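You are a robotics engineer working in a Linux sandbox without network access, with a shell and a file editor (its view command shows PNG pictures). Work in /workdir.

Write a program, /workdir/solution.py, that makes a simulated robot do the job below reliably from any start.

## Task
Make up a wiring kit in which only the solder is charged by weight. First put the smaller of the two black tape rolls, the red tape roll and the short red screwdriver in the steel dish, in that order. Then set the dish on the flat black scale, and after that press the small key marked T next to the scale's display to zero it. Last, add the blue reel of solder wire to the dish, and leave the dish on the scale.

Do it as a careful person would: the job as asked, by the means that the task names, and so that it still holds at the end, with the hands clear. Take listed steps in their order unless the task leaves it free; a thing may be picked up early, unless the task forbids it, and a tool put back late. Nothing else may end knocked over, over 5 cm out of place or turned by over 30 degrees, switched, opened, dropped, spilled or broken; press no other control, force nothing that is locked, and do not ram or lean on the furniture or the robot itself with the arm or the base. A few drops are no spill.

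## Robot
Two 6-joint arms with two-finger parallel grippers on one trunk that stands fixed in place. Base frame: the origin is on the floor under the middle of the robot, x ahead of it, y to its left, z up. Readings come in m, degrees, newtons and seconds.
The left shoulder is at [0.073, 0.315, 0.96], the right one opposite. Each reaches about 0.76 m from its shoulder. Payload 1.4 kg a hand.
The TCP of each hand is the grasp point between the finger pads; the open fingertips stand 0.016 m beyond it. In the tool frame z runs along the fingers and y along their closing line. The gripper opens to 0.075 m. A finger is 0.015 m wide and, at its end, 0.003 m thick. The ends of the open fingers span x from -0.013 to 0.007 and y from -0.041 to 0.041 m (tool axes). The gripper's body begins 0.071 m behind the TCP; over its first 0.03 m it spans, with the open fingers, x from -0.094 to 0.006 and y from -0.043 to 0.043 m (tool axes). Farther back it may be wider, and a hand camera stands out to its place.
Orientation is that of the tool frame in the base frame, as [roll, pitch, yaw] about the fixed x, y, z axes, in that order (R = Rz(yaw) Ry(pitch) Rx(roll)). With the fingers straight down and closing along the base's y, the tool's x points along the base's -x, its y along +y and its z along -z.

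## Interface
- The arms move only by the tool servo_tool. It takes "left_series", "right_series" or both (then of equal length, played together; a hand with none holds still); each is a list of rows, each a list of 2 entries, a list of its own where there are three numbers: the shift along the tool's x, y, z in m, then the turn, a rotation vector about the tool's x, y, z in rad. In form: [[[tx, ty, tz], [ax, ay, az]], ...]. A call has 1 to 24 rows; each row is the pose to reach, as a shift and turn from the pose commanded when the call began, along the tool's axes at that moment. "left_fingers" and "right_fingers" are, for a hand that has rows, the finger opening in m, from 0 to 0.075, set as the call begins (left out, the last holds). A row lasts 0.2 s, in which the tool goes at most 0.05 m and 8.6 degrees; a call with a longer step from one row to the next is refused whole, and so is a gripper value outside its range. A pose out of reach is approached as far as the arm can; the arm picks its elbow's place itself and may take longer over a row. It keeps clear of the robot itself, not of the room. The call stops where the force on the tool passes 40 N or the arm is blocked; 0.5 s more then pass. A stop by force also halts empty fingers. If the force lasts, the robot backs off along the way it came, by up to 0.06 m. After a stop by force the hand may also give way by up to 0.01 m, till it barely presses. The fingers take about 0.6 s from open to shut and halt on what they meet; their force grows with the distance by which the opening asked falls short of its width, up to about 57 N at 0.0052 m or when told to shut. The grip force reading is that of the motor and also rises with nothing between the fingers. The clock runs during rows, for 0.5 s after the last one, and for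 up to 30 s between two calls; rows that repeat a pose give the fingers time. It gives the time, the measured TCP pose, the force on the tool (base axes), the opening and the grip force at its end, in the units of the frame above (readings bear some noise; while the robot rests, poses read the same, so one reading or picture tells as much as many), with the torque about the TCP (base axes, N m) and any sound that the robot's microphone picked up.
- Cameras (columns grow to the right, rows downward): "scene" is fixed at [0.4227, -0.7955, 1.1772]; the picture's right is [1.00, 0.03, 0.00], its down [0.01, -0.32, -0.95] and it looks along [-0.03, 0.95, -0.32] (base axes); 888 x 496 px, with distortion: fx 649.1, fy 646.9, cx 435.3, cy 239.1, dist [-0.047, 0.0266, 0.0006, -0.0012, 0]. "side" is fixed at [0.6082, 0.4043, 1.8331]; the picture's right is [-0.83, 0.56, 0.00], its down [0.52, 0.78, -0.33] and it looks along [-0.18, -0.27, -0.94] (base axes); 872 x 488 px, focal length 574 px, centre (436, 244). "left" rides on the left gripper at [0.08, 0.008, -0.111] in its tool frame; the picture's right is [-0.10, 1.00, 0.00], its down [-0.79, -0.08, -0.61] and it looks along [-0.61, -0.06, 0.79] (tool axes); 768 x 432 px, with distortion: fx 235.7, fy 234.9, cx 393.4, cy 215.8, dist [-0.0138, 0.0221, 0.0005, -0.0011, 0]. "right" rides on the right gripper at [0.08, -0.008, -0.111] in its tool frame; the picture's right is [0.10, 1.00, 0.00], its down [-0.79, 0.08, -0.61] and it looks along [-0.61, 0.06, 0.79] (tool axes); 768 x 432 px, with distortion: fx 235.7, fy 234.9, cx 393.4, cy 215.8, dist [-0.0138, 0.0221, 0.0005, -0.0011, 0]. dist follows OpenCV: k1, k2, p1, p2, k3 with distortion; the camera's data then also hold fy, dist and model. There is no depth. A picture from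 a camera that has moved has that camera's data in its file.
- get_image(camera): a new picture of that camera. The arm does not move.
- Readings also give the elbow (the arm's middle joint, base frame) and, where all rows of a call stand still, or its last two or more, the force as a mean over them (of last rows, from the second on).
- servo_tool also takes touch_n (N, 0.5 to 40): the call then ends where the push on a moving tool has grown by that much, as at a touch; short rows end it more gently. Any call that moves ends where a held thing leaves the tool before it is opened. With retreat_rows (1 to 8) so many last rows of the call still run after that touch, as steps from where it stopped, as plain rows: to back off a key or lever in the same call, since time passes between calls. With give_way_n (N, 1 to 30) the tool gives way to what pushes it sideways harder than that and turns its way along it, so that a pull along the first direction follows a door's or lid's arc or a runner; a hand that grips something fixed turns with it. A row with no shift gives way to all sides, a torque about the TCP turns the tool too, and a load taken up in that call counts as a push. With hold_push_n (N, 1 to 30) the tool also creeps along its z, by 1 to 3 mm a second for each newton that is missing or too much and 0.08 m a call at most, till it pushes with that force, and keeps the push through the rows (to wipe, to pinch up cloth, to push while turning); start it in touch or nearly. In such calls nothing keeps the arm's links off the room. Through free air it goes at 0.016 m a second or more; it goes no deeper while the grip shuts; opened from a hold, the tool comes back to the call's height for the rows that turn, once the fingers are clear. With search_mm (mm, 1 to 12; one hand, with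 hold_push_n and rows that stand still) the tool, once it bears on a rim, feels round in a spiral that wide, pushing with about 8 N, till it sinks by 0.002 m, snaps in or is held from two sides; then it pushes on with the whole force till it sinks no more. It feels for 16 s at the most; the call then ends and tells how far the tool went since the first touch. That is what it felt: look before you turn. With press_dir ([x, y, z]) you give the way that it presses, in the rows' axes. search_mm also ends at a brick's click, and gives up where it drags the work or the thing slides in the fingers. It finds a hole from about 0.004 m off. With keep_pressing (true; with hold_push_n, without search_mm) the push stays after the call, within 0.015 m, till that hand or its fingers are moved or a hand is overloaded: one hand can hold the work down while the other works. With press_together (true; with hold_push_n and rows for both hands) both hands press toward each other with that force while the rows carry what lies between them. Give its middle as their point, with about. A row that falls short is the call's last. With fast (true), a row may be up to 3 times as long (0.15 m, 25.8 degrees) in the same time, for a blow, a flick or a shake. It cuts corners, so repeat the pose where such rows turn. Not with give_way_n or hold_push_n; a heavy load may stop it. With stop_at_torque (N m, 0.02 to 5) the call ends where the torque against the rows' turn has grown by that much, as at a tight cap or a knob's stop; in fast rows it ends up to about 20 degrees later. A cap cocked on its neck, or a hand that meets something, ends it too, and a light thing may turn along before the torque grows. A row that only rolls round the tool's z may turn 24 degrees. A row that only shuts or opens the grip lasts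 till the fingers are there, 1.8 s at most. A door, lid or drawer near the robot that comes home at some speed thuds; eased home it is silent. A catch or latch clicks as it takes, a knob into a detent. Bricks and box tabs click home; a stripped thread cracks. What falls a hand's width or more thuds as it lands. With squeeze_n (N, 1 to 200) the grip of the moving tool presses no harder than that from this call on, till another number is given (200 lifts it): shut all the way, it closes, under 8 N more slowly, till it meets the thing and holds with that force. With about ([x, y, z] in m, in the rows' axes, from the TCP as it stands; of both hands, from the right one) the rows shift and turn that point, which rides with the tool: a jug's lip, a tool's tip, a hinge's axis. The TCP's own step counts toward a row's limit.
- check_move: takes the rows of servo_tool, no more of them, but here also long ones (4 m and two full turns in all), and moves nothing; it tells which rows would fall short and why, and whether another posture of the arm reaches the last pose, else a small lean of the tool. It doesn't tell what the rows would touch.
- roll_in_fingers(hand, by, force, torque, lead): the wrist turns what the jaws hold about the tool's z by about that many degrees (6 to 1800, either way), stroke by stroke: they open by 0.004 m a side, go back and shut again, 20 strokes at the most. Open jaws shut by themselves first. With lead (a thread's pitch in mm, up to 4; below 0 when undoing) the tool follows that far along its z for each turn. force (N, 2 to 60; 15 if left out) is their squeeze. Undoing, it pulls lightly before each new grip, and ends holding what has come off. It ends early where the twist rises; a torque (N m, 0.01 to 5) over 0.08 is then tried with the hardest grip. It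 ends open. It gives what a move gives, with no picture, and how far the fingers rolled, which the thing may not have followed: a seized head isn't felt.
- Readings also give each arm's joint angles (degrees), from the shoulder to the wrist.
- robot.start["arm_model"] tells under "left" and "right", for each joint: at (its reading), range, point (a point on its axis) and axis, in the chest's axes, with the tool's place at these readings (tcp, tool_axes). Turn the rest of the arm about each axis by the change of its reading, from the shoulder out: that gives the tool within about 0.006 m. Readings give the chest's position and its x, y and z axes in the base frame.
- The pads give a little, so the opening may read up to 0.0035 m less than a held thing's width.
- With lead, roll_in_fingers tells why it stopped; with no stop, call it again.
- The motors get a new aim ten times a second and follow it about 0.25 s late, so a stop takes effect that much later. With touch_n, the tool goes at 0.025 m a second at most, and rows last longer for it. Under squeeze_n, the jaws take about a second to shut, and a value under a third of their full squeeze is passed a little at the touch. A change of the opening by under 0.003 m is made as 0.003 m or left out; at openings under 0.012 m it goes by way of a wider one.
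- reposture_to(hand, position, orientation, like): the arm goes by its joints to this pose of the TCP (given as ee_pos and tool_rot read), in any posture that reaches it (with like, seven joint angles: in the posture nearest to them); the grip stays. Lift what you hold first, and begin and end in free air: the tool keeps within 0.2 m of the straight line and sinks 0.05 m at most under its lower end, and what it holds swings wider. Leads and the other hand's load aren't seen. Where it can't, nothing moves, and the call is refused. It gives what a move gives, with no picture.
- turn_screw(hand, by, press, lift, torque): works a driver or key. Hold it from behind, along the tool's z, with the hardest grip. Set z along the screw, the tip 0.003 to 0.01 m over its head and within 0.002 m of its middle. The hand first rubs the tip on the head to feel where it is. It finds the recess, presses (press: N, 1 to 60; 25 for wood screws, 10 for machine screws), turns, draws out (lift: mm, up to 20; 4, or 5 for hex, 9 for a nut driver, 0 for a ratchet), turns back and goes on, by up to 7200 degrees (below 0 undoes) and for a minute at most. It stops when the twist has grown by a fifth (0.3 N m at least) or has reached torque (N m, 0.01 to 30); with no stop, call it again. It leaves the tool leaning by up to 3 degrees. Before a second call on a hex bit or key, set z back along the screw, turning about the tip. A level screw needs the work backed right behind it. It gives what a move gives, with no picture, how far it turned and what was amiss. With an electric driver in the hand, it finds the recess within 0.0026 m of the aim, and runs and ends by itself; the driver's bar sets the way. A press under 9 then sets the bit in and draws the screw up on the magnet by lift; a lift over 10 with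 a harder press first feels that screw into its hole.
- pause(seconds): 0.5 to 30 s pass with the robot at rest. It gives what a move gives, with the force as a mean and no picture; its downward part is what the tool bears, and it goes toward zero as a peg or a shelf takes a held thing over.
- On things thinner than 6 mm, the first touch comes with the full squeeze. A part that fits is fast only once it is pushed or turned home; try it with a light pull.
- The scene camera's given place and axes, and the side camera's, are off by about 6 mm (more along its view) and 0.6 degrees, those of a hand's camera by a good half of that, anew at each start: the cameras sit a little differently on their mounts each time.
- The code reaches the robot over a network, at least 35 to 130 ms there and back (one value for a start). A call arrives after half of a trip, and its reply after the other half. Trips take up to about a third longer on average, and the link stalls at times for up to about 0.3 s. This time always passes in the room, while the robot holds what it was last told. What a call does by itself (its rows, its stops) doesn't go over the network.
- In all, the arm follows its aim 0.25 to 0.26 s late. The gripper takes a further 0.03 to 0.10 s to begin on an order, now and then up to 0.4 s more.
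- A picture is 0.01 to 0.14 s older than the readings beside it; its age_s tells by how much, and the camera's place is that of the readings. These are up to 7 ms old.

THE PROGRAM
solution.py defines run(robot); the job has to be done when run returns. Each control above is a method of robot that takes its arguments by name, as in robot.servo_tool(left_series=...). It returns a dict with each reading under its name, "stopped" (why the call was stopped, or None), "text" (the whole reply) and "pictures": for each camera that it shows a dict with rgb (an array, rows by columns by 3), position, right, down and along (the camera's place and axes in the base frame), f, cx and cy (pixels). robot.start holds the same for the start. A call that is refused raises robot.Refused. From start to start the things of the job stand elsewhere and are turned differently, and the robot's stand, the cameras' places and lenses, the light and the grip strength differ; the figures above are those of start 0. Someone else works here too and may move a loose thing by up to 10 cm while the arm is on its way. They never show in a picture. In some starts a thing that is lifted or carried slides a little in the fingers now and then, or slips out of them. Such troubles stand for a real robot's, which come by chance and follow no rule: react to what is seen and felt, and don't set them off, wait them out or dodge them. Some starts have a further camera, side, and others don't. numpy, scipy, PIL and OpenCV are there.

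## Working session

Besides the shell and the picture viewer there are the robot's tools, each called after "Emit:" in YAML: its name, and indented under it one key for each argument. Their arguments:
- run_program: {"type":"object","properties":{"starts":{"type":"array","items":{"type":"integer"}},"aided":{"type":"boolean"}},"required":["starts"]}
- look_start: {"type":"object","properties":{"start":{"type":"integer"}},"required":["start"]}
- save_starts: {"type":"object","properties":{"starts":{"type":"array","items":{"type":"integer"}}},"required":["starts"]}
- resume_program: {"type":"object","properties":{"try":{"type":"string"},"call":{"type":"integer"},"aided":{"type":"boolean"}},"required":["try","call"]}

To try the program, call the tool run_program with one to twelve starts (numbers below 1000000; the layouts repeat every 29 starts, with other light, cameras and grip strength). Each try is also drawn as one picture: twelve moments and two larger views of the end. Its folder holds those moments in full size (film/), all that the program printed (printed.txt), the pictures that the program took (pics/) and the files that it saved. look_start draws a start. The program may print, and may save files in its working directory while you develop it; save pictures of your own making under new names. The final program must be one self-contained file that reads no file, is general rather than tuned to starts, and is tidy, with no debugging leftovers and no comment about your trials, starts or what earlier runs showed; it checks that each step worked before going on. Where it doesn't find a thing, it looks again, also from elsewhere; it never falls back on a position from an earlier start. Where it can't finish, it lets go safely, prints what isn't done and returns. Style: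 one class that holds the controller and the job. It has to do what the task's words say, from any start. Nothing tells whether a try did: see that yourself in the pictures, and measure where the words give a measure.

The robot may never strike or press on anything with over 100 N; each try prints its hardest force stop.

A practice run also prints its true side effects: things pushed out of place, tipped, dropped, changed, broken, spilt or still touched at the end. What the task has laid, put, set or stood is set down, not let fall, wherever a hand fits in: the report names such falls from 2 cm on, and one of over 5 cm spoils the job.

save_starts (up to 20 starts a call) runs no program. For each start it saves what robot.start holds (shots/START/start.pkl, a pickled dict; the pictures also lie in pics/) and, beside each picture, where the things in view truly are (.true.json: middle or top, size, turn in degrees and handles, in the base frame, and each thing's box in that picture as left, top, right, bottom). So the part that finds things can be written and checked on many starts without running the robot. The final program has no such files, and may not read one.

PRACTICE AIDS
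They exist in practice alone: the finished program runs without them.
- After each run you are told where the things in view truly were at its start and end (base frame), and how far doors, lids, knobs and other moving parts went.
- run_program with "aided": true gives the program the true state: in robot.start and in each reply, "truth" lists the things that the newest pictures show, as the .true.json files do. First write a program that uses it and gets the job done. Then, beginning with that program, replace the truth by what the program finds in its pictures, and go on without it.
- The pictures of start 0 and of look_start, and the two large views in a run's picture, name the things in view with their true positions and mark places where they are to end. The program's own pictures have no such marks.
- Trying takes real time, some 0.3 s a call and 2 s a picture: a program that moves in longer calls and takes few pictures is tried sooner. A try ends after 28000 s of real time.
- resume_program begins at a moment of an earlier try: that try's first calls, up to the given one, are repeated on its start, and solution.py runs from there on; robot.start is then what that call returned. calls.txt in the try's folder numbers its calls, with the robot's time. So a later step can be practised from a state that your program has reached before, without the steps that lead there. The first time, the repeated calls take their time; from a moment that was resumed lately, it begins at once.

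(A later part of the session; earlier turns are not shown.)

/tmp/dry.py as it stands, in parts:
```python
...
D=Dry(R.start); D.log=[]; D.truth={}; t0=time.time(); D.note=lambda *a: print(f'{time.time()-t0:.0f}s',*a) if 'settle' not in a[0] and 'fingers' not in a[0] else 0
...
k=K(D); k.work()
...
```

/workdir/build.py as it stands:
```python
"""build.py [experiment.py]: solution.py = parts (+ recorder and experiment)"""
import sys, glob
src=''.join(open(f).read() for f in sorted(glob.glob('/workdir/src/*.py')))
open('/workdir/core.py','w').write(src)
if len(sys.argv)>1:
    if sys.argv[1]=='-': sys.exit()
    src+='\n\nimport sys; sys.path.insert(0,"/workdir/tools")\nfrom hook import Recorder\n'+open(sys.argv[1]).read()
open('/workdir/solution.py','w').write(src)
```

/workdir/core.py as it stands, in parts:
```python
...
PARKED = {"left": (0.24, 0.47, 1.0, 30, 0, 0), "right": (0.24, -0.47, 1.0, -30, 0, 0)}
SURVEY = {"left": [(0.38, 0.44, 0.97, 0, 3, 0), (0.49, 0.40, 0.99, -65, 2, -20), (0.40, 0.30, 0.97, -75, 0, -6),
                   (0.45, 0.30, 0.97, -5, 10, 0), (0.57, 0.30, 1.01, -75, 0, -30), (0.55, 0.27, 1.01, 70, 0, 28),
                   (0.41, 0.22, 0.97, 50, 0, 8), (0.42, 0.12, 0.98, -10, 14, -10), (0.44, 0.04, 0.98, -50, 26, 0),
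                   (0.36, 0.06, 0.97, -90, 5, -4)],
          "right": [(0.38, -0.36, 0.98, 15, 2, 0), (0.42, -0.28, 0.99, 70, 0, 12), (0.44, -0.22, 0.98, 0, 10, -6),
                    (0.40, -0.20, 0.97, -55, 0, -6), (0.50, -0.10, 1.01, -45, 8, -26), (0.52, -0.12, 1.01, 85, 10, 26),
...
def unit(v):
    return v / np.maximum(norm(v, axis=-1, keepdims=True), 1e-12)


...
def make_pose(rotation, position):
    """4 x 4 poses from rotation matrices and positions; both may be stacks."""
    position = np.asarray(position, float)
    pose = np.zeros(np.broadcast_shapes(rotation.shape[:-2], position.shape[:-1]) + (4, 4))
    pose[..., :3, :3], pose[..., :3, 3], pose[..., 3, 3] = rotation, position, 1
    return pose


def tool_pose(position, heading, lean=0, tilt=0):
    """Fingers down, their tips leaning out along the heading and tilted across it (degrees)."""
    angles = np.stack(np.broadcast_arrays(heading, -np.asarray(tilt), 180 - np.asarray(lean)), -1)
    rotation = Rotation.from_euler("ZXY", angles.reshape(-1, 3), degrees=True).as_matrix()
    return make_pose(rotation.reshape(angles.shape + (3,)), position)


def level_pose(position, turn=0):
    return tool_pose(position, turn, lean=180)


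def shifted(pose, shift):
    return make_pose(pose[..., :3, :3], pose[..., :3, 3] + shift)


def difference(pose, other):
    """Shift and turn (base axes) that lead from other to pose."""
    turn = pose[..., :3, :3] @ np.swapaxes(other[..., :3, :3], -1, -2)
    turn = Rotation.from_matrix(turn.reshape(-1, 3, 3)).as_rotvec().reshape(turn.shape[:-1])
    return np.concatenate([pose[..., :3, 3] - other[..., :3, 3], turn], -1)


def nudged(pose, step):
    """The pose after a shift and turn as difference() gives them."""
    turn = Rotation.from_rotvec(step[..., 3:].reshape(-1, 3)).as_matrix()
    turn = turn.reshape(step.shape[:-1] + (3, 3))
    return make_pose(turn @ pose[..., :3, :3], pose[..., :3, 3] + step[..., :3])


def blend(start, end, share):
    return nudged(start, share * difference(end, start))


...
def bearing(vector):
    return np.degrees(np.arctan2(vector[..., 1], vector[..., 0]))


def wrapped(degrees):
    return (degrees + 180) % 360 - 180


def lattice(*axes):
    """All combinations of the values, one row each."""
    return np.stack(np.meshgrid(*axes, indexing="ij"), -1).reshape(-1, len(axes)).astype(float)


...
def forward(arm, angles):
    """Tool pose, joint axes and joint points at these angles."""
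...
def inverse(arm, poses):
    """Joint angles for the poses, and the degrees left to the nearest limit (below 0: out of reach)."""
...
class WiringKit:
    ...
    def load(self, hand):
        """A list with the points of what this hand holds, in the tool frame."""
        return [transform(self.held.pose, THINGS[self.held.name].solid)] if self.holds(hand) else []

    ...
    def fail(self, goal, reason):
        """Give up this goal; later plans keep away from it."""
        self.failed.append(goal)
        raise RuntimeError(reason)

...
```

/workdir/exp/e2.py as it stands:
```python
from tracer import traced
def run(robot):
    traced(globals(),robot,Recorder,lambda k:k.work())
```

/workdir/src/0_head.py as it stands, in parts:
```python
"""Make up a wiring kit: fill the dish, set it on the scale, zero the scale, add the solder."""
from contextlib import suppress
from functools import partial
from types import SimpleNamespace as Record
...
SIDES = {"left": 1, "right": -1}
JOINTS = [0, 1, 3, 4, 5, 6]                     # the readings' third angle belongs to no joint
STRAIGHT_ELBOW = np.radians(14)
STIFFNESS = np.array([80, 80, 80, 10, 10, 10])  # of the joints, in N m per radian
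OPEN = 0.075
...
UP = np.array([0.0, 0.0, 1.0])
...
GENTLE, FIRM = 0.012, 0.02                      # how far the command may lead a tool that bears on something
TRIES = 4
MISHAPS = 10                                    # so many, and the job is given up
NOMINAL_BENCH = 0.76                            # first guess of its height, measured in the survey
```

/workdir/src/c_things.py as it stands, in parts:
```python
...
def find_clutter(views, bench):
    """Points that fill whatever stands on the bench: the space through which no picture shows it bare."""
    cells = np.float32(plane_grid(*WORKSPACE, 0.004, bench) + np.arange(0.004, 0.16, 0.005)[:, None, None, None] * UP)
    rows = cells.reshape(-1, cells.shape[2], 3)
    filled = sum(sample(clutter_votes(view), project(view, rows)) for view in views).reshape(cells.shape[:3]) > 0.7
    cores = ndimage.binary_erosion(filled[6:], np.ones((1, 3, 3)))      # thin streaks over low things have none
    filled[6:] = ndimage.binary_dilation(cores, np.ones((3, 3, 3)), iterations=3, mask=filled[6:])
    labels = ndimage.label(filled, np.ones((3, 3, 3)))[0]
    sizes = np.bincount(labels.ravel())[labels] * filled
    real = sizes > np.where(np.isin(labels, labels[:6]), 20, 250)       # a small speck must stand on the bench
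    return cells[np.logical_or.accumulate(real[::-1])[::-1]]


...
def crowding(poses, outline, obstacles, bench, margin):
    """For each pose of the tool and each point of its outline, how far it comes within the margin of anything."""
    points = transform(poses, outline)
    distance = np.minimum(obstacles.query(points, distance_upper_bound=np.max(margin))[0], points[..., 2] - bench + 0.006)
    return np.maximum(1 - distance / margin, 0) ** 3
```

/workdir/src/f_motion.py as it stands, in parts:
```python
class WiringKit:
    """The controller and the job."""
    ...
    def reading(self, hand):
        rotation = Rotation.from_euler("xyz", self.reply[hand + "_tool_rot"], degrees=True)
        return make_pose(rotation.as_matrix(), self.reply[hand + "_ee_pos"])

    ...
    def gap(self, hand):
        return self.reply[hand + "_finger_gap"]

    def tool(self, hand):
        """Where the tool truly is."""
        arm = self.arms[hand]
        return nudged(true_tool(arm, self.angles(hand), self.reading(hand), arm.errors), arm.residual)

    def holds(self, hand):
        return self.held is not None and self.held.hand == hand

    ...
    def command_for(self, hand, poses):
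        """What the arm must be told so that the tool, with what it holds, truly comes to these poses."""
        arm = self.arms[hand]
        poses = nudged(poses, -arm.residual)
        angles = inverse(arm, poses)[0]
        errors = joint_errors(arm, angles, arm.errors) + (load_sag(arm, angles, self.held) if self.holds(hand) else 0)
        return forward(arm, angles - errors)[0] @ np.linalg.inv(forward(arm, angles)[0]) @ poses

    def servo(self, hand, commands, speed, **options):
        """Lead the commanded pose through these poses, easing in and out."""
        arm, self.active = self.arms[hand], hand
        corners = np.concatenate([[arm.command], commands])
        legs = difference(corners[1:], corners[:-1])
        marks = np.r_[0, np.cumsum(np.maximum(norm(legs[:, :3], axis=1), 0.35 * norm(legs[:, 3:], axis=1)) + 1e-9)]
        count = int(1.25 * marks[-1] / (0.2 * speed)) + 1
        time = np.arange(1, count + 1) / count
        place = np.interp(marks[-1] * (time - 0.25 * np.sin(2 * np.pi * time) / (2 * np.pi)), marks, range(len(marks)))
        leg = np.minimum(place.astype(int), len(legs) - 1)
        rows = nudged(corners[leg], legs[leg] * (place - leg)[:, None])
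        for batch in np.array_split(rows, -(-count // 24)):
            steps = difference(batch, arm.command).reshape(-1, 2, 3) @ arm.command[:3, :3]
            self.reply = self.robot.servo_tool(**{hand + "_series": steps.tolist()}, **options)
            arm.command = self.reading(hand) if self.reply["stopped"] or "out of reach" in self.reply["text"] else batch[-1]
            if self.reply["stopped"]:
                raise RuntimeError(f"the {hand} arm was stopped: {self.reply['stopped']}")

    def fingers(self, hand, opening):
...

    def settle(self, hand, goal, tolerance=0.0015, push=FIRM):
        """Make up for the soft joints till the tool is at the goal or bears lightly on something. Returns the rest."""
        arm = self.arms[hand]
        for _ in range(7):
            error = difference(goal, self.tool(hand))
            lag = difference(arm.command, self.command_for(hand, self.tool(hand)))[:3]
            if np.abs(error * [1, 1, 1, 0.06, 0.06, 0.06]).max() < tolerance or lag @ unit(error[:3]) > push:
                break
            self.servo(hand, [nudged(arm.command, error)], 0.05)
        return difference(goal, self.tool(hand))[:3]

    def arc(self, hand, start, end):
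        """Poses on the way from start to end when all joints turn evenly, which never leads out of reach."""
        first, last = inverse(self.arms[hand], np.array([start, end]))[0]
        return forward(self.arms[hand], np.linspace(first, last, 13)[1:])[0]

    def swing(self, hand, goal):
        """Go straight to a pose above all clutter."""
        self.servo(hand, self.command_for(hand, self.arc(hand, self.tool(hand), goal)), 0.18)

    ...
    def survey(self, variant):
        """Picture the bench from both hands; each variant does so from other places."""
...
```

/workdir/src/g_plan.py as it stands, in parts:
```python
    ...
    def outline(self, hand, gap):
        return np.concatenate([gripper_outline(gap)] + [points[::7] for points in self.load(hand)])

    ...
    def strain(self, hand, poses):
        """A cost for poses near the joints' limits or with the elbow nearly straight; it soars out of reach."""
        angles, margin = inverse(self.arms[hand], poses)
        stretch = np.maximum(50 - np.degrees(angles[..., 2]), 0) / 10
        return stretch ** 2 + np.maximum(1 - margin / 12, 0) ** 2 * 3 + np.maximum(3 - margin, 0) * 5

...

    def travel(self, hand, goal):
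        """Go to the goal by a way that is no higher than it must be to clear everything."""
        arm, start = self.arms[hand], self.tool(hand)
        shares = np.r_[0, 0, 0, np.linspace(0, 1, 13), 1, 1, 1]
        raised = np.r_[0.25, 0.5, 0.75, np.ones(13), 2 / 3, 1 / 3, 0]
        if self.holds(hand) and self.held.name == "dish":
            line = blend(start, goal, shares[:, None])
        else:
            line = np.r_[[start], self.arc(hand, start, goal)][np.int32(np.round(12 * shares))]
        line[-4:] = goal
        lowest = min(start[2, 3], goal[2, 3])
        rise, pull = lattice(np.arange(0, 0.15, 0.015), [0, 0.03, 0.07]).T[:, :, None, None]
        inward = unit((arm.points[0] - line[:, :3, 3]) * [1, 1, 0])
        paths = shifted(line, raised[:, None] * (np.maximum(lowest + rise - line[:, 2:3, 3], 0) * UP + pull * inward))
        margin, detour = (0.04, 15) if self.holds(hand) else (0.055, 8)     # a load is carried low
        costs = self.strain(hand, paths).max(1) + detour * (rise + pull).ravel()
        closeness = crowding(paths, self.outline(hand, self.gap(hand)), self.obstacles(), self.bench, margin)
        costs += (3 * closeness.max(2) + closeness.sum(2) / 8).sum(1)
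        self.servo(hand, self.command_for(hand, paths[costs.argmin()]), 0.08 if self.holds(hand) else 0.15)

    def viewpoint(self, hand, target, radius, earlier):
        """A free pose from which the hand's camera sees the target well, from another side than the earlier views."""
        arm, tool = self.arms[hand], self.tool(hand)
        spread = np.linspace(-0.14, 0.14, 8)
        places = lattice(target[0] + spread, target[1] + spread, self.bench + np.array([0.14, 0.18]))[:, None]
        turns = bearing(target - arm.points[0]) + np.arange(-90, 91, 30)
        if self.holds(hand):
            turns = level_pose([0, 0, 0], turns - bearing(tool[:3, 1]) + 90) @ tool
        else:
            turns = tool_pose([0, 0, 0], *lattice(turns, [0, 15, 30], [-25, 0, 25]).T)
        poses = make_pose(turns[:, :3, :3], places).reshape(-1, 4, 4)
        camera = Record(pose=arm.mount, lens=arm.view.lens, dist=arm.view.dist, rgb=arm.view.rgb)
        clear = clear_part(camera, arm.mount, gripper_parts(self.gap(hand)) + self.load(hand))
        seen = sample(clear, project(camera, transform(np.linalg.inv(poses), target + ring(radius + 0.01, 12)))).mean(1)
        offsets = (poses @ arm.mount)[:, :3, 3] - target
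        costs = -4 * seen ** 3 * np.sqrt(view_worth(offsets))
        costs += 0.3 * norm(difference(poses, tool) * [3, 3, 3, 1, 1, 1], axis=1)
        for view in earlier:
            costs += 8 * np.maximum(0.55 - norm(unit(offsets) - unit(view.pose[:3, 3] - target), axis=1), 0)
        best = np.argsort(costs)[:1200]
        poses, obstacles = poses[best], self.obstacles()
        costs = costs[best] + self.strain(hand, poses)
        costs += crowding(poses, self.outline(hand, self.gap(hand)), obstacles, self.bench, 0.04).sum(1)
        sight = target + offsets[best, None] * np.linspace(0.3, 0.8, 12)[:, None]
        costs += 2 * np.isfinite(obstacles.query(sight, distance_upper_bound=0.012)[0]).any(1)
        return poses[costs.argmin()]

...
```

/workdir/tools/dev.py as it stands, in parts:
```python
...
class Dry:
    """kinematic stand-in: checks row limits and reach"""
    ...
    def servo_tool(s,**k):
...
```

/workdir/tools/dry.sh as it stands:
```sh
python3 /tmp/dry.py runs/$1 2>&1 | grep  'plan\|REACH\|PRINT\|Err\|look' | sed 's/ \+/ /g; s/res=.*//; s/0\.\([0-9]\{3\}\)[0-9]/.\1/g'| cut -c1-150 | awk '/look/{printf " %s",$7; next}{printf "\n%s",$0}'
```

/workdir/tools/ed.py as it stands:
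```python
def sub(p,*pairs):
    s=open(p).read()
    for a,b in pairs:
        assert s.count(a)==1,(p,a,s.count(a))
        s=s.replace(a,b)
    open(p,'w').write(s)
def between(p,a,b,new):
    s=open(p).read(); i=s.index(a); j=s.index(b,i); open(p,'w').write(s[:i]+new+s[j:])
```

View /workdir/view/a.png

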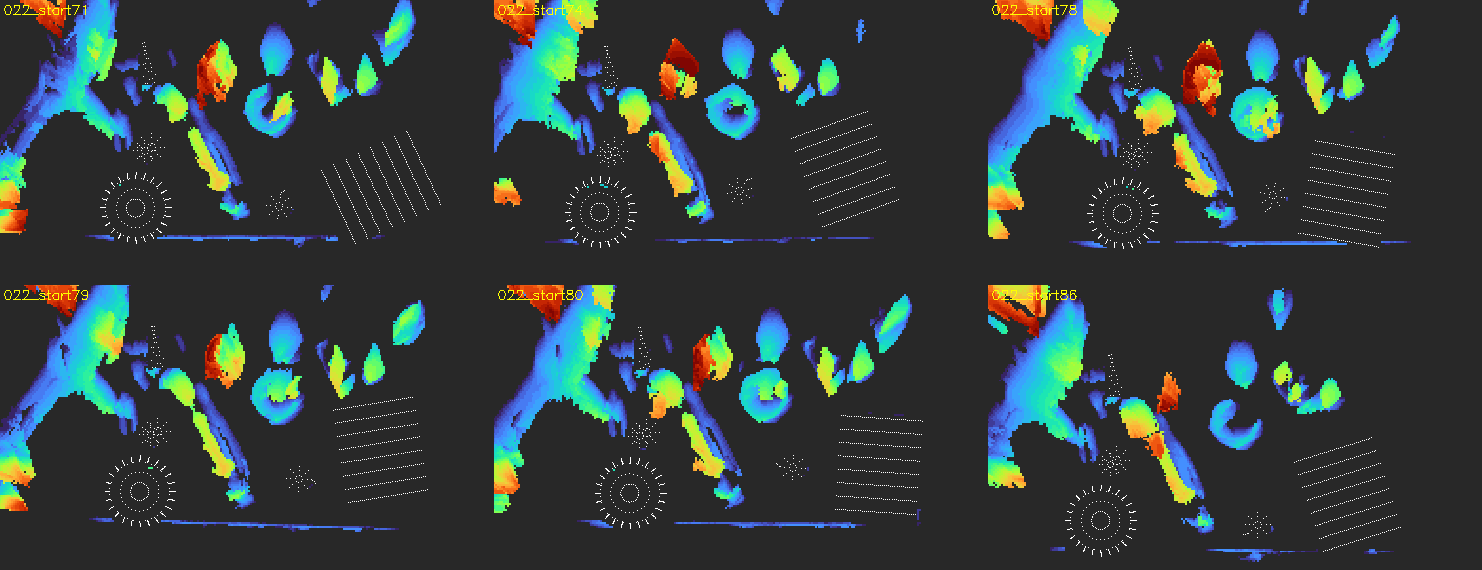

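```bash
cd /workdir && rm -rf /tmp/src_bak5 && cp -r src /tmp/src_bak5 && python3 - <<'EOF'
import sys; sys.path.insert(0,'tools')
from ed import *
sub('src/0_head.py',("STRAIGHT_ELBOW = np.radians(14)\n","STRAIGHT_ELBOW = np.radians(28)                 # the least bend that is used\n"))
sub('src/c_things.py',("""    return cells[np.logical_or.accumulate(real[::-1])[::-1]]
""","""    points = cells[np.logical_or.accumulate(real[::-1])[::-1]]
    tall = points[points[:, 2] > bench + 0.145]                         # may go on above the mapped space
    return np.concatenate([points] + [tall + rise * UP for rise in np.arange(0.02, 0.15, 0.02)])
"""))
sub('src/f_motion.py',("""        for batch in np.array_split(rows, -(-count // 24)):
""","""        margins = inverse(arm, np.r_[[arm.command], rows])[1]
        if margins.min() < min(margins[0], 0.5) - 0.1:
            self.fail(commands[-1], f"the way is out of the {hand} arm's reach")
        for batch in np.array_split(rows, -(-count // 24)):
"""),
("""            arm.command = self.reading(hand) if self.reply["stopped"] or "out of reach" in self.reply["text"] else batch[-1]
            if self.reply["stopped"]:
                raise RuntimeError(f"the {hand} arm was stopped: {self.reply['stopped']}")
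""","""            arm.command = batch[-1]
            if self.reply["stopped"]:
                arm.command = self.reading(hand)
                self.fail(commands[-1], f"the {hand} arm was stopped: {self.reply['stopped']}")
            if "out of reach" in self.reply["text"]:
                arm.command = self.command_for(hand, self.tool(hand))
                self.fail(commands[-1], f"the {hand} arm fell short")
"""),
("""        return forward(self.arms[hand], np.linspace(first, last, 13)[1:])[0]
""","""        return forward(self.arms[hand], np.linspace(first, last, WAYPOINTS))[0]

    def level_way(self, hand, start, end):
        \"\"\"Poses on the straight way from start to end that keep a load level while the wrist rolls evenly.\"\"\"
        shares = np.linspace(0, 1, WAYPOINTS)
        places = np.linspace(start[:3, 3], end[:3, 3], WAYPOINTS)
        azimuth = bearing(places - self.arms[hand].points[0])
        rolls = wrapped(bearing(np.array([start, end])[:, :3, 1]) - 90 - azimuth[[0, -1]])
        headings = azimuth + np.interp(shares, [0, 1], rolls)
        first, last = level_pose([0, 0, 0], -headings[[0, -1]]) @ [start, end]
        return make_pose((level_pose([0, 0, 0], headings) @ blend(first, last, shares[:, None]))[:, :3, :3], places)
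"""),
("self.arc(hand, self.tool(hand), goal)), 0.18)","self.arc(hand, self.tool(hand), goal)[1:]), 0.18)"))
sub('src/0_head.py',("TRIES = 4\n","WAYPOINTS = 21\nTRIES = 4\n"))
between('src/g_plan.py','    def travel(self','    def viewpoint(','''    def travel(self, hand, goal):
        """Go up, across and down to the goal: an empty hand above the clutter, a load no higher than it must."""
        arm, start, loaded = self.arms[hand], self.tool(hand), self.holds(hand)
        way = (self.level_way if loaded and self.held.name == "dish" else self.arc)(hand, start, goal)
        line = np.r_[[start] * 3, way[:-1], [goal] * 4]
        raised = np.r_[0.25, 0.5, 0.75, np.ones(WAYPOINTS), 2 / 3, 1 / 3, 0][:, None]
        lowest = min(start[2, 3], goal[2, 3])
        rise, pull = lattice(np.arange(0, 0.15, 0.015), [0, 0.03, 0.07]).T[:, :, None, None]
        inward = unit((arm.points[0] - line[:, :3, 3]) * [1, 1, 0])
        paths = shifted(line, raised * (np.maximum(lowest + rise - line[:, 2:3, 3], 0) * UP + pull * inward))
        margin, detour = (0.04, 15) if loaded else (0.055, 8)
        costs = self.strain(hand, paths).max(1) + detour * (rise + pull).ravel()
        closeness = crowding(paths, self.outline(hand, self.gap(hand)), self.obstacles(), self.bench, margin)
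        costs += (2.5 * closeness.max(2) + closeness.sum(2) / 10).sum(1)
        if not loaded:                                          # thin cords stand up among the clutter, unmapped
            sweeps = norm(np.diff(paths[..., :2, 3], axis=1), axis=2)
            costs += 200 * (sweeps * np.maximum(self.bench + 0.16 - paths[:, 1:, 2, 3], 0)).sum(1)
        self.servo(hand, self.command_for(hand, paths[costs.argmin()]), 0.08 if loaded else 0.15)

''')
sub('src/g_plan.py',("""        best = np.argsort(costs)[:1200]
        poses, obstacles = poses[best], self.obstacles()
        costs = costs[best] + self.strain(hand, poses)
        costs += crowding(poses, self.outline(hand, self.gap(hand)), obstacles, self.bench, 0.04).sum(1)
""","""        costs += self.strain(hand, poses)
        best = np.argsort(costs)[:800]
        poses, obstacles = poses[best], self.obstacles()
        costs = costs[best] + crowding(poses, self.outline(hand, self.gap(hand)), obstacles, self.bench, 0.04).sum(1)
"""))
EOF
python3 build.py - && cp tools/dry.py /tmp/dry.py && time bash tools/dry.sh 022_start86
```

```text
17s plan_grasp black tape -> left (.479,.300,.799 h30 lean8 tilt-0) .066  q3=82
18s plan_release <(36, 4, 4)> -> left (.396,.314,.797 h-10 lean8 tilt-0) .056  q3=108 q3=105 q3=106
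19s plan_grasp red tape -> left (.489,.288,.786 h50 lean0 tilt-0) .075  q3=71
19s plan_release <(36, 4, 4)> -> left (.359,.350,.800 h100 lean0 tilt0) .067  q3=119 q3=117 q3=105
21s plan_grasp screwdriver -> left (.639,.293,.786 h3 lean27 tilt5) .047  q3=43
21s plan_release <(6, 4, 4)> -> left (.355,.356,.816 h-41 lean27 tilt5) .037  q3=123 q3=129 q3=106
23s plan_pinch -> left (.296,.315,.793 h89 lean32 tilt17) .030  q3=157
23s plan_release <(6, 36, 4, 4)> scale -> left (.355,-.154,.812 h39 lean32 tilt17) .019  q3=61 q3=52 q3=67
24s plan_press -> right (.473,-.121,.799 h45 lean0 tilt-0) 0  q3=52 q3=82
25s plan_grasp reel -> right (.353,-.005,.783 h-60 lean8 tilt-0) .072  q3=89
25s plan_release <(36, 4, 4)> -> right (.363,-.207,.814 h5 lean8 tilt-0) .062  q3=111 q3=89 q3=81
27s PRINT The wiring kit is made up.
real	0m37.825s
user	0m50.821s
sys	0m1.483s
```

```bash
cd /workdir && cat > /tmp/st.py <<'EOF'
import pickle,glob
for d in sorted(glob.glob('runs/01[4-9]*/log.pkl')+glob.glob('runs/02*/log.pkl')):
    L=pickle.load(open(d,'rb'))
    for i,(n,kw,r) in enumerate(L):
        if r.get('stopped'): print(d[5:-8],i,{k:(len(v) if isinstance(v,list) else round(v,4)) for k,v in kw.items()},r['stopped'][:110])
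EOF
python3 /tmp/st.py; for r in 022_start80 022_start79 019_start47; do bash tools/dry.sh $r | tail -7; echo; done
```

```text
014_start0 163 {'left_series': 1, 'left_fingers': 0.004} stopped in row 1 (left hand): the held thing left the tool; the commanded pose is now the measured one
014_start0 272 {'right_series': 3} stopped in row 3 (right hand): the held thing left the tool; the commanded pose is now the measured one
015_start0 134 {'left_series': 1, 'left_fingers': 0.026} stopped in row 1 (left hand): the held thing left the tool; the commanded pose is now the measured one
015_start0 173 {'left_series': 2} stopped in row 2 (left hand): the held thing left the tool; the commanded pose is now the measured one
015_start0 192 {'left_series': 17} stopped in row 12 (left hand): the held thing left the tool; the commanded pose is now the measured one
015_start35 230 {'right_series': 1, 'right_fingers': 0.051} stopped in row 1 (right hand): the held thing left the tool; the commanded pose is now the measured one
015_start46 180 {'right_series': 17} stopped in row 17 (right hand): the arm was blocked; the commanded pose is now the measured one
015_start52 90 {'left_series': 1, 'left_fingers': 0.056} stopped in row 1 (left hand): the held thing left the tool; the commanded pose is now the measured one
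018_start62 268 {'right_series': 1, 'right_fingers': 0.051} stopped in row 1 (right hand): the held thing left the tool; the commanded pose is now the measured one
018_start68 241 {'right_series': 1, 'right_fingers': 0.051} stopped in row 1 (right hand): the held thing left the tool; the commanded pose is now the measured one
018_start69 90 {'left_series': 1, 'left_fingers': 0.056} stopped in row 1 (left hand): the held thing left the tool; the commanded pose is now the measured one
018_start73 55 {'left_series': 1, 'left_fingers': 0.045} stopped in row 1 (left hand): the held thing left the tool; the commanded pose is now the measured one
018_start77 214 {'right_series': 18} stopped in row 7 (right hand): the held thing left the tool; the commanded pose is now the measured one
018_start83 215 {'right_series': 23} stopped in row 2 (right hand): the held thing left the tool; the commanded pose is now the measured one
022_start71 220 {'right_series': 1, 'right_fingers': 0.051} stopped in row 1 (right hand): the held thing left the tool; the commanded pose is now the measured one
022_start74 225 {'right_series': 1, 'right_fingers': 0.051} stopped in row 1 (right hand): the held thing left the tool; the commanded pose is now the measured one
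022_start79 65 {'left_series': 1, 'left_fingers': 0.045} stopped in row 1 (left hand): the held thing left the tool; the commanded pose is now the measured one
022_start80 240 {'right_series': 1, 'right_fingers': 0.051} stopped in row 1 (right hand): the held thing left the tool; the commanded pose is now the measured one
022_start86 89 {'left_series': 9} stopped in row 8 (left hand): the held thing left the tool; the commanded pose is now the measured one
20s plan_release <(6, 4, 4)> -> left (.421,.310,.814 h-57 lean39 tilt9) .037  q3=106 q3=78 q3=107
22s plan_pinch -> right (.358,.249,.791 h104 lean32 tilt17) .030  q3=56
22s plan_release <(6, 36, 4, 4)> scale -> right (.388,-.259,.807 h94 lean32 tilt17) .019  q3=133 q3=82 q3=102
24s plan_press -> right (.556,-.199,.793 h90 lean0 tilt8) 0  q3=61 q3=76
25s plan_grasp reel -> right (.475,-.072,.778 h80 lean8 tilt-0) .072  q3=61
25s plan_release <(36, 4, 4)> -> right (.426,-.275,.809 h43 lean8 tilt0) .062  q3=99 q3=82 q3=102
27s PRINT The wiring kit is made up.
22s plan_release <(6, 4, 4)> -> left (.424,.302,.817 h-55 lean39 tilt9) .037  q3=107 q3=76 q3=106
24s plan_pinch -> right (.362,.241,.794 h104 lean33 tilt17) .030  q3=59
24s plan_release <(6, 36, 4, 4)> scale -> right (.420,-.257,.809 h94 lean33 tilt17) .019  q3=125 q3=96 q3=122
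26s plan_press -> right (.575,-.174,.795 h105 lean0 tilt8) 0  q3=53 q3=60
27s plan_grasp reel -> right (.451,-.072,.780 h90 lean8 tilt-0) .072  q3=72
27s plan_release <(36, 4, 4)> -> right (.458,-.272,.811 h43 lean8 tilt0) .062  q3=88 q3=96 q3=122
29s PRINT The wiring kit is made up.
20s plan_release <(6, 4, 4)> -> left (.421,.267,.813 h-60 lean39 tilt9) .037  q3=108 q3=92 q3=101
21s plan_pinch -> right (.354,.223,.790 h89 lean33 tilt17) .030  q3=66
21s plan_release <(6, 36, 4, 4)> scale -> right (.397,-.314,.810 h89 lean33 tilt17) .019  q3=128 q3=101 q3=96
23s plan_press -> right (.389,-.232,.796 h120 lean0 tilt-0) 0  q3=115 q3=101
24s plan_grasp reel -> right (.520,-.100,.776 h-80 lean8 tilt0) .072  q3=49
24s plan_release <(36, 4, 4)> -> right (.441,-.340,.811 h46 lean8 tilt-0) .062  q3=94 q3=96 q3=89
25s PRINT The wiring kit is made up.
```

```bash
cd /workdir && python3 - <<'EOF'
import sys; sys.path.insert(0,'tools')
from ed import *
between('src/f_motion.py','    def servo(self','    def settle(','''    def send(self, hand, rows, **options):
        """One call of the servo. Returns what went amiss, if anything did."""
        arm, self.active = self.arms[hand], hand
        steps = difference(rows, arm.command).reshape(-1, 2, 3) @ arm.command[:3, :3]
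        self.reply = self.robot.servo_tool(**{hand + "_series": steps.tolist()}, **options)
        if self.reply["stopped"]:
            arm.command = self.reading(hand)
            return self.reply["stopped"]
        if "out of reach" in self.reply["text"]:
            arm.command = self.command_for(hand, self.tool(hand))
            return f"the {hand} arm fell short"
        arm.command = rows[-1]
        return None

    def servo(self, hand, commands, speed):
        """Lead the commanded pose through these poses, easing in and out."""
        arm = self.arms[hand]
        corners = np.concatenate([[arm.command], commands])
        legs = difference(corners[1:], corners[:-1])
        marks = np.r_[0, np.cumsum(np.maximum(norm(legs[:, :3], axis=1), 0.35 * norm(legs[:, 3:], axis=1)) + 1e-9)]
        count = int(1.25 * marks[-1] / (0.2 * speed)) + 1
        time = np.arange(1, count + 1) / count
        place = np.interp(marks[-1] * (time - 0.25 * np.sin(2 * np.pi * time) / (2 * np.pi)), marks, range(len(marks)))
        leg = np.minimum(place.astype(int), len(legs) - 1)
        rows = nudged(corners[leg], legs[leg] * (place - leg)[:, None])
        margins = inverse(arm, np.r_[[arm.command], rows])[1]
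        if margins.min() < min(margins[0], 0.5) - 0.1:
            self.fail(commands[-1], f"the way is out of the {hand} arm's reach")
        for batch in np.array_split(rows, -(-count // 24)):
            trouble = self.send(hand, batch)
            if trouble:
                self.fail(commands[-1], trouble)

    def fingers(self, hand, opening):
        """Set the opening. Closing jaws can end the call early; the gap tells how it went."""
        self.send(hand, self.arms[hand].command[None], **{hand + "_fingers": float(np.clip(opening, 0, OPEN))})

''')
sub('src/0_head.py',("from contextlib import suppress\n",""))
EOF
python3 build.py - && cat > /tmp/sv.py <<'EOF'
import sys; sys.path[:0]=['/workdir/tools']
from dev import *
for s in range(0,29,4):
    st=pickle.load(open(f'/workdir/shots/{s}/start.pkl','rb')); D=Dry(st); k=WiringKit(D)
    k.picture=lambda h:Record(hand=h); core.find_fingertips=lambda v:0
    out=[]
    for v in range(3):
        D.path=[]; k.survey(v)
        out.append(round(min(inverse(k.arms[h],np.array([p for g,p in D.path if g==h]))[1].min() for h in SIDES),1))
    print(s,out)
EOF
python3 /tmp/sv.py; bash tools/dry.sh 022_start78 | tail -3
```

```text
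0 [np.float64(6.1), np.float64(7.9), np.float64(7.1)]
4 [np.float64(5.7), np.float64(7.9), np.float64(7.0)]
8 [np.float64(7.5), np.float64(7.9), np.float64(7.0)]
12 [np.float64(2.6), np.float64(7.9), np.float64(7.1)]
16 [np.float64(4.1), np.float64(7.9), np.float64(7.1)]
20 [np.float64(6.1), np.float64(7.9), np.float64(7.0)]
24 [np.float64(7.8), np.float64(7.9), np.float64(7.1)]
28 [np.float64(6.4), np.float64(7.9), np.float64(7.1)]
27s plan_grasp reel -> right (.446,-.040,.770 h10 lean0 tilt-0) .072  q3=46
27s plan_release <(36, 4, 4)> -> right (.444,-.228,.806 h52 lean-0 tilt0) .062  q3=82 q3=66 q3=90
29s PRINT The wiring kit is made up.
```

```bash
cd /workdir && cat > /tmp/sv.py <<'EOF'
import sys; sys.path[:0]=['/workdir/tools']
from dev import *
core.find_fingertips=lambda v:0
for d in sorted(glob.glob('runs/01[5-9]*/log.pkl')+glob.glob('runs/022*/log.pkl')):
    if not os.path.exists(d[:-7]+'stock.pkl'): continue
    S=pickle.load(open(d[:-7]+'stock.pkl','rb')); st=pickle.load(open(d,'rb'))[0][2]; k=WiringKit(Record(start=st))
    out=[]
    for h,a in k.arms.items():
        a.errors=S['errors'][h]
        for v in range(3):
            P=np.array([tool_pose(p[:3],*p[3:]) for p in np.r_[SURVEY[h]+v*np.array([-0.025,0,0,15,0,0]),[PARKED[h]]]])
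            q,m=inverse(a,k.command_for(h,P)); i=m.argmin(); j=np.minimum(q[i]-a.limits[:,0],a.limits[:,1]-q[i]).argmin()
            out.append(f'{m.min():.0f}(p{i} j{j+1})')
    print(d[5:-8],*out)
EOF
python3 /tmp/sv.py
```

```text
015_start0 9(p10 j4) 9(p10 j4) 8(p7 j4) 9(p9 j4) 9(p9 j4) 9(p9 j4)
015_start3 8(p10 j4) 8(p10 j4) 8(p7 j4) 9(p9 j4) 9(p9 j4) 9(p9 j4)
015_start34 13(p10 j4) 13(p10 j4) 12(p7 j4) 12(p9 j4) 12(p9 j4) 12(p9 j4)
015_start35 7(p10 j4) 7(p10 j4) 6(p7 j4) 8(p9 j4) 8(p9 j4) 8(p9 j4)
015_start41 5(p10 j4) 5(p10 j4) 5(p7 j4) 9(p9 j4) 9(p9 j4) 9(p9 j4)
015_start46 12(p10 j4) 12(p10 j4) 11(p7 j4) 11(p9 j4) 11(p9 j4) 11(p9 j4)
015_start47 9(p10 j4) 9(p10 j4) 9(p7 j4) 7(p9 j4) 7(p9 j4) 7(p9 j4)
015_start52 10(p10 j4) 10(p10 j4) 9(p7 j4) 8(p9 j4) 8(p9 j4) 8(p9 j4)
018_start62 7(p10 j4) 7(p10 j4) 6(p7 j4) 12(p9 j4) 12(p9 j4) 12(p9 j4)
018_start66 8(p10 j4) 8(p10 j4) 7(p7 j4) 11(p9 j4) 11(p9 j4) 11(p9 j4)
018_start68 7(p10 j4) 7(p10 j4) 6(p7 j4) 9(p9 j4) 9(p9 j4) 9(p9 j4)
018_start69 8(p10 j4) 8(p10 j4) 8(p7 j4) 7(p9 j4) 7(p9 j4) 7(p9 j4)
018_start71 7(p10 j4) 7(p10 j4) 7(p7 j4) 9(p9 j4) 9(p9 j4) 9(p9 j4)
018_start72 10(p10 j4) 10(p10 j4) 10(p7 j4) 7(p9 j4) 7(p9 j4) 7(p9 j4)
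018_start73 9(p10 j4) 9(p10 j4) 9(p7 j4) 7(p9 j4) 7(p9 j4) 7(p9 j4)
018_start77 10(p10 j4) 10(p10 j4) 9(p7 j4) 7(p9 j4) 7(p9 j4) 7(p9 j4)
018_start83 12(p10 j4) 12(p10 j4) 12(p7 j4) 11(p9 j4) 11(p9 j4) 11(p9 j4)
018_start84 9(p10 j4) 9(p10 j4) 8(p7 j4) 8(p9 j4) 8(p9 j4) 8(p9 j4)
019_start47 9(p10 j4) 9(p10 j4) 8(p7 j4) 6(p9 j4) 6(p9 j4) 6(p9 j4)
019_start60 6(p10 j4) 6(p10 j4) 6(p7 j4) 9(p9 j4) 9(p9 j4) 9(p9 j4)
019_start71 7(p10 j4) 7(p10 j4) 6(p7 j4) 9(p9 j4) 9(p9 j4) 9(p9 j4)
019_start73 10(p10 j4) 10(p10 j4) 9(p7 j4) 7(p9 j4) 7(p9 j4) 7(p9 j4)
019_start74 7(p10 j4) 7(p10 j4) 7(p7 j4) 6(p9 j4) 6(p9 j4) 6(p9 j4)
019_start84 9(p10 j4) 9(p10 j4) 9(p7 j4) 8(p9 j4) 8(p9 j4) 8(p9 j4)
022_start71 7(p10 j4) 7(p10 j4) 6(p7 j4) 8(p9 j4) 8(p9 j4) 8(p9 j4)
022_start74 8(p10 j4) 8(p10 j4) 7(p7 j4) 7(p9 j4) 7(p9 j4) 7(p9 j4)
022_start78 10(p10 j4) 10(p10 j4) 9(p7 j4) 9(p9 j4) 9(p9 j4) 9(p9 j4)
022_start79 9(p10 j4) 9(p10 j4) 8(p7 j4) 11(p9 j4) 11(p9 j4) 11(p9 j4)
022_start80 7(p10 j4) 7(p10 j4) 7(p7 j4) 10(p9 j4) 10(p9 j4) 10(p9 j4)
022_start85 10(p10 j4) 10(p10 j4) 10(p7 j4) 7(p9 j4) 7(p9 j4) 7(p9 j4)
022_start86 9(p10 j4) 9(p10 j4) 9(p7 j4) 12(p9 j4) 12(p9 j4) 12(p9 j4)
```

```bash
cd /workdir && python3 build.py exp/e2.py
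```

```text
(no output)
```

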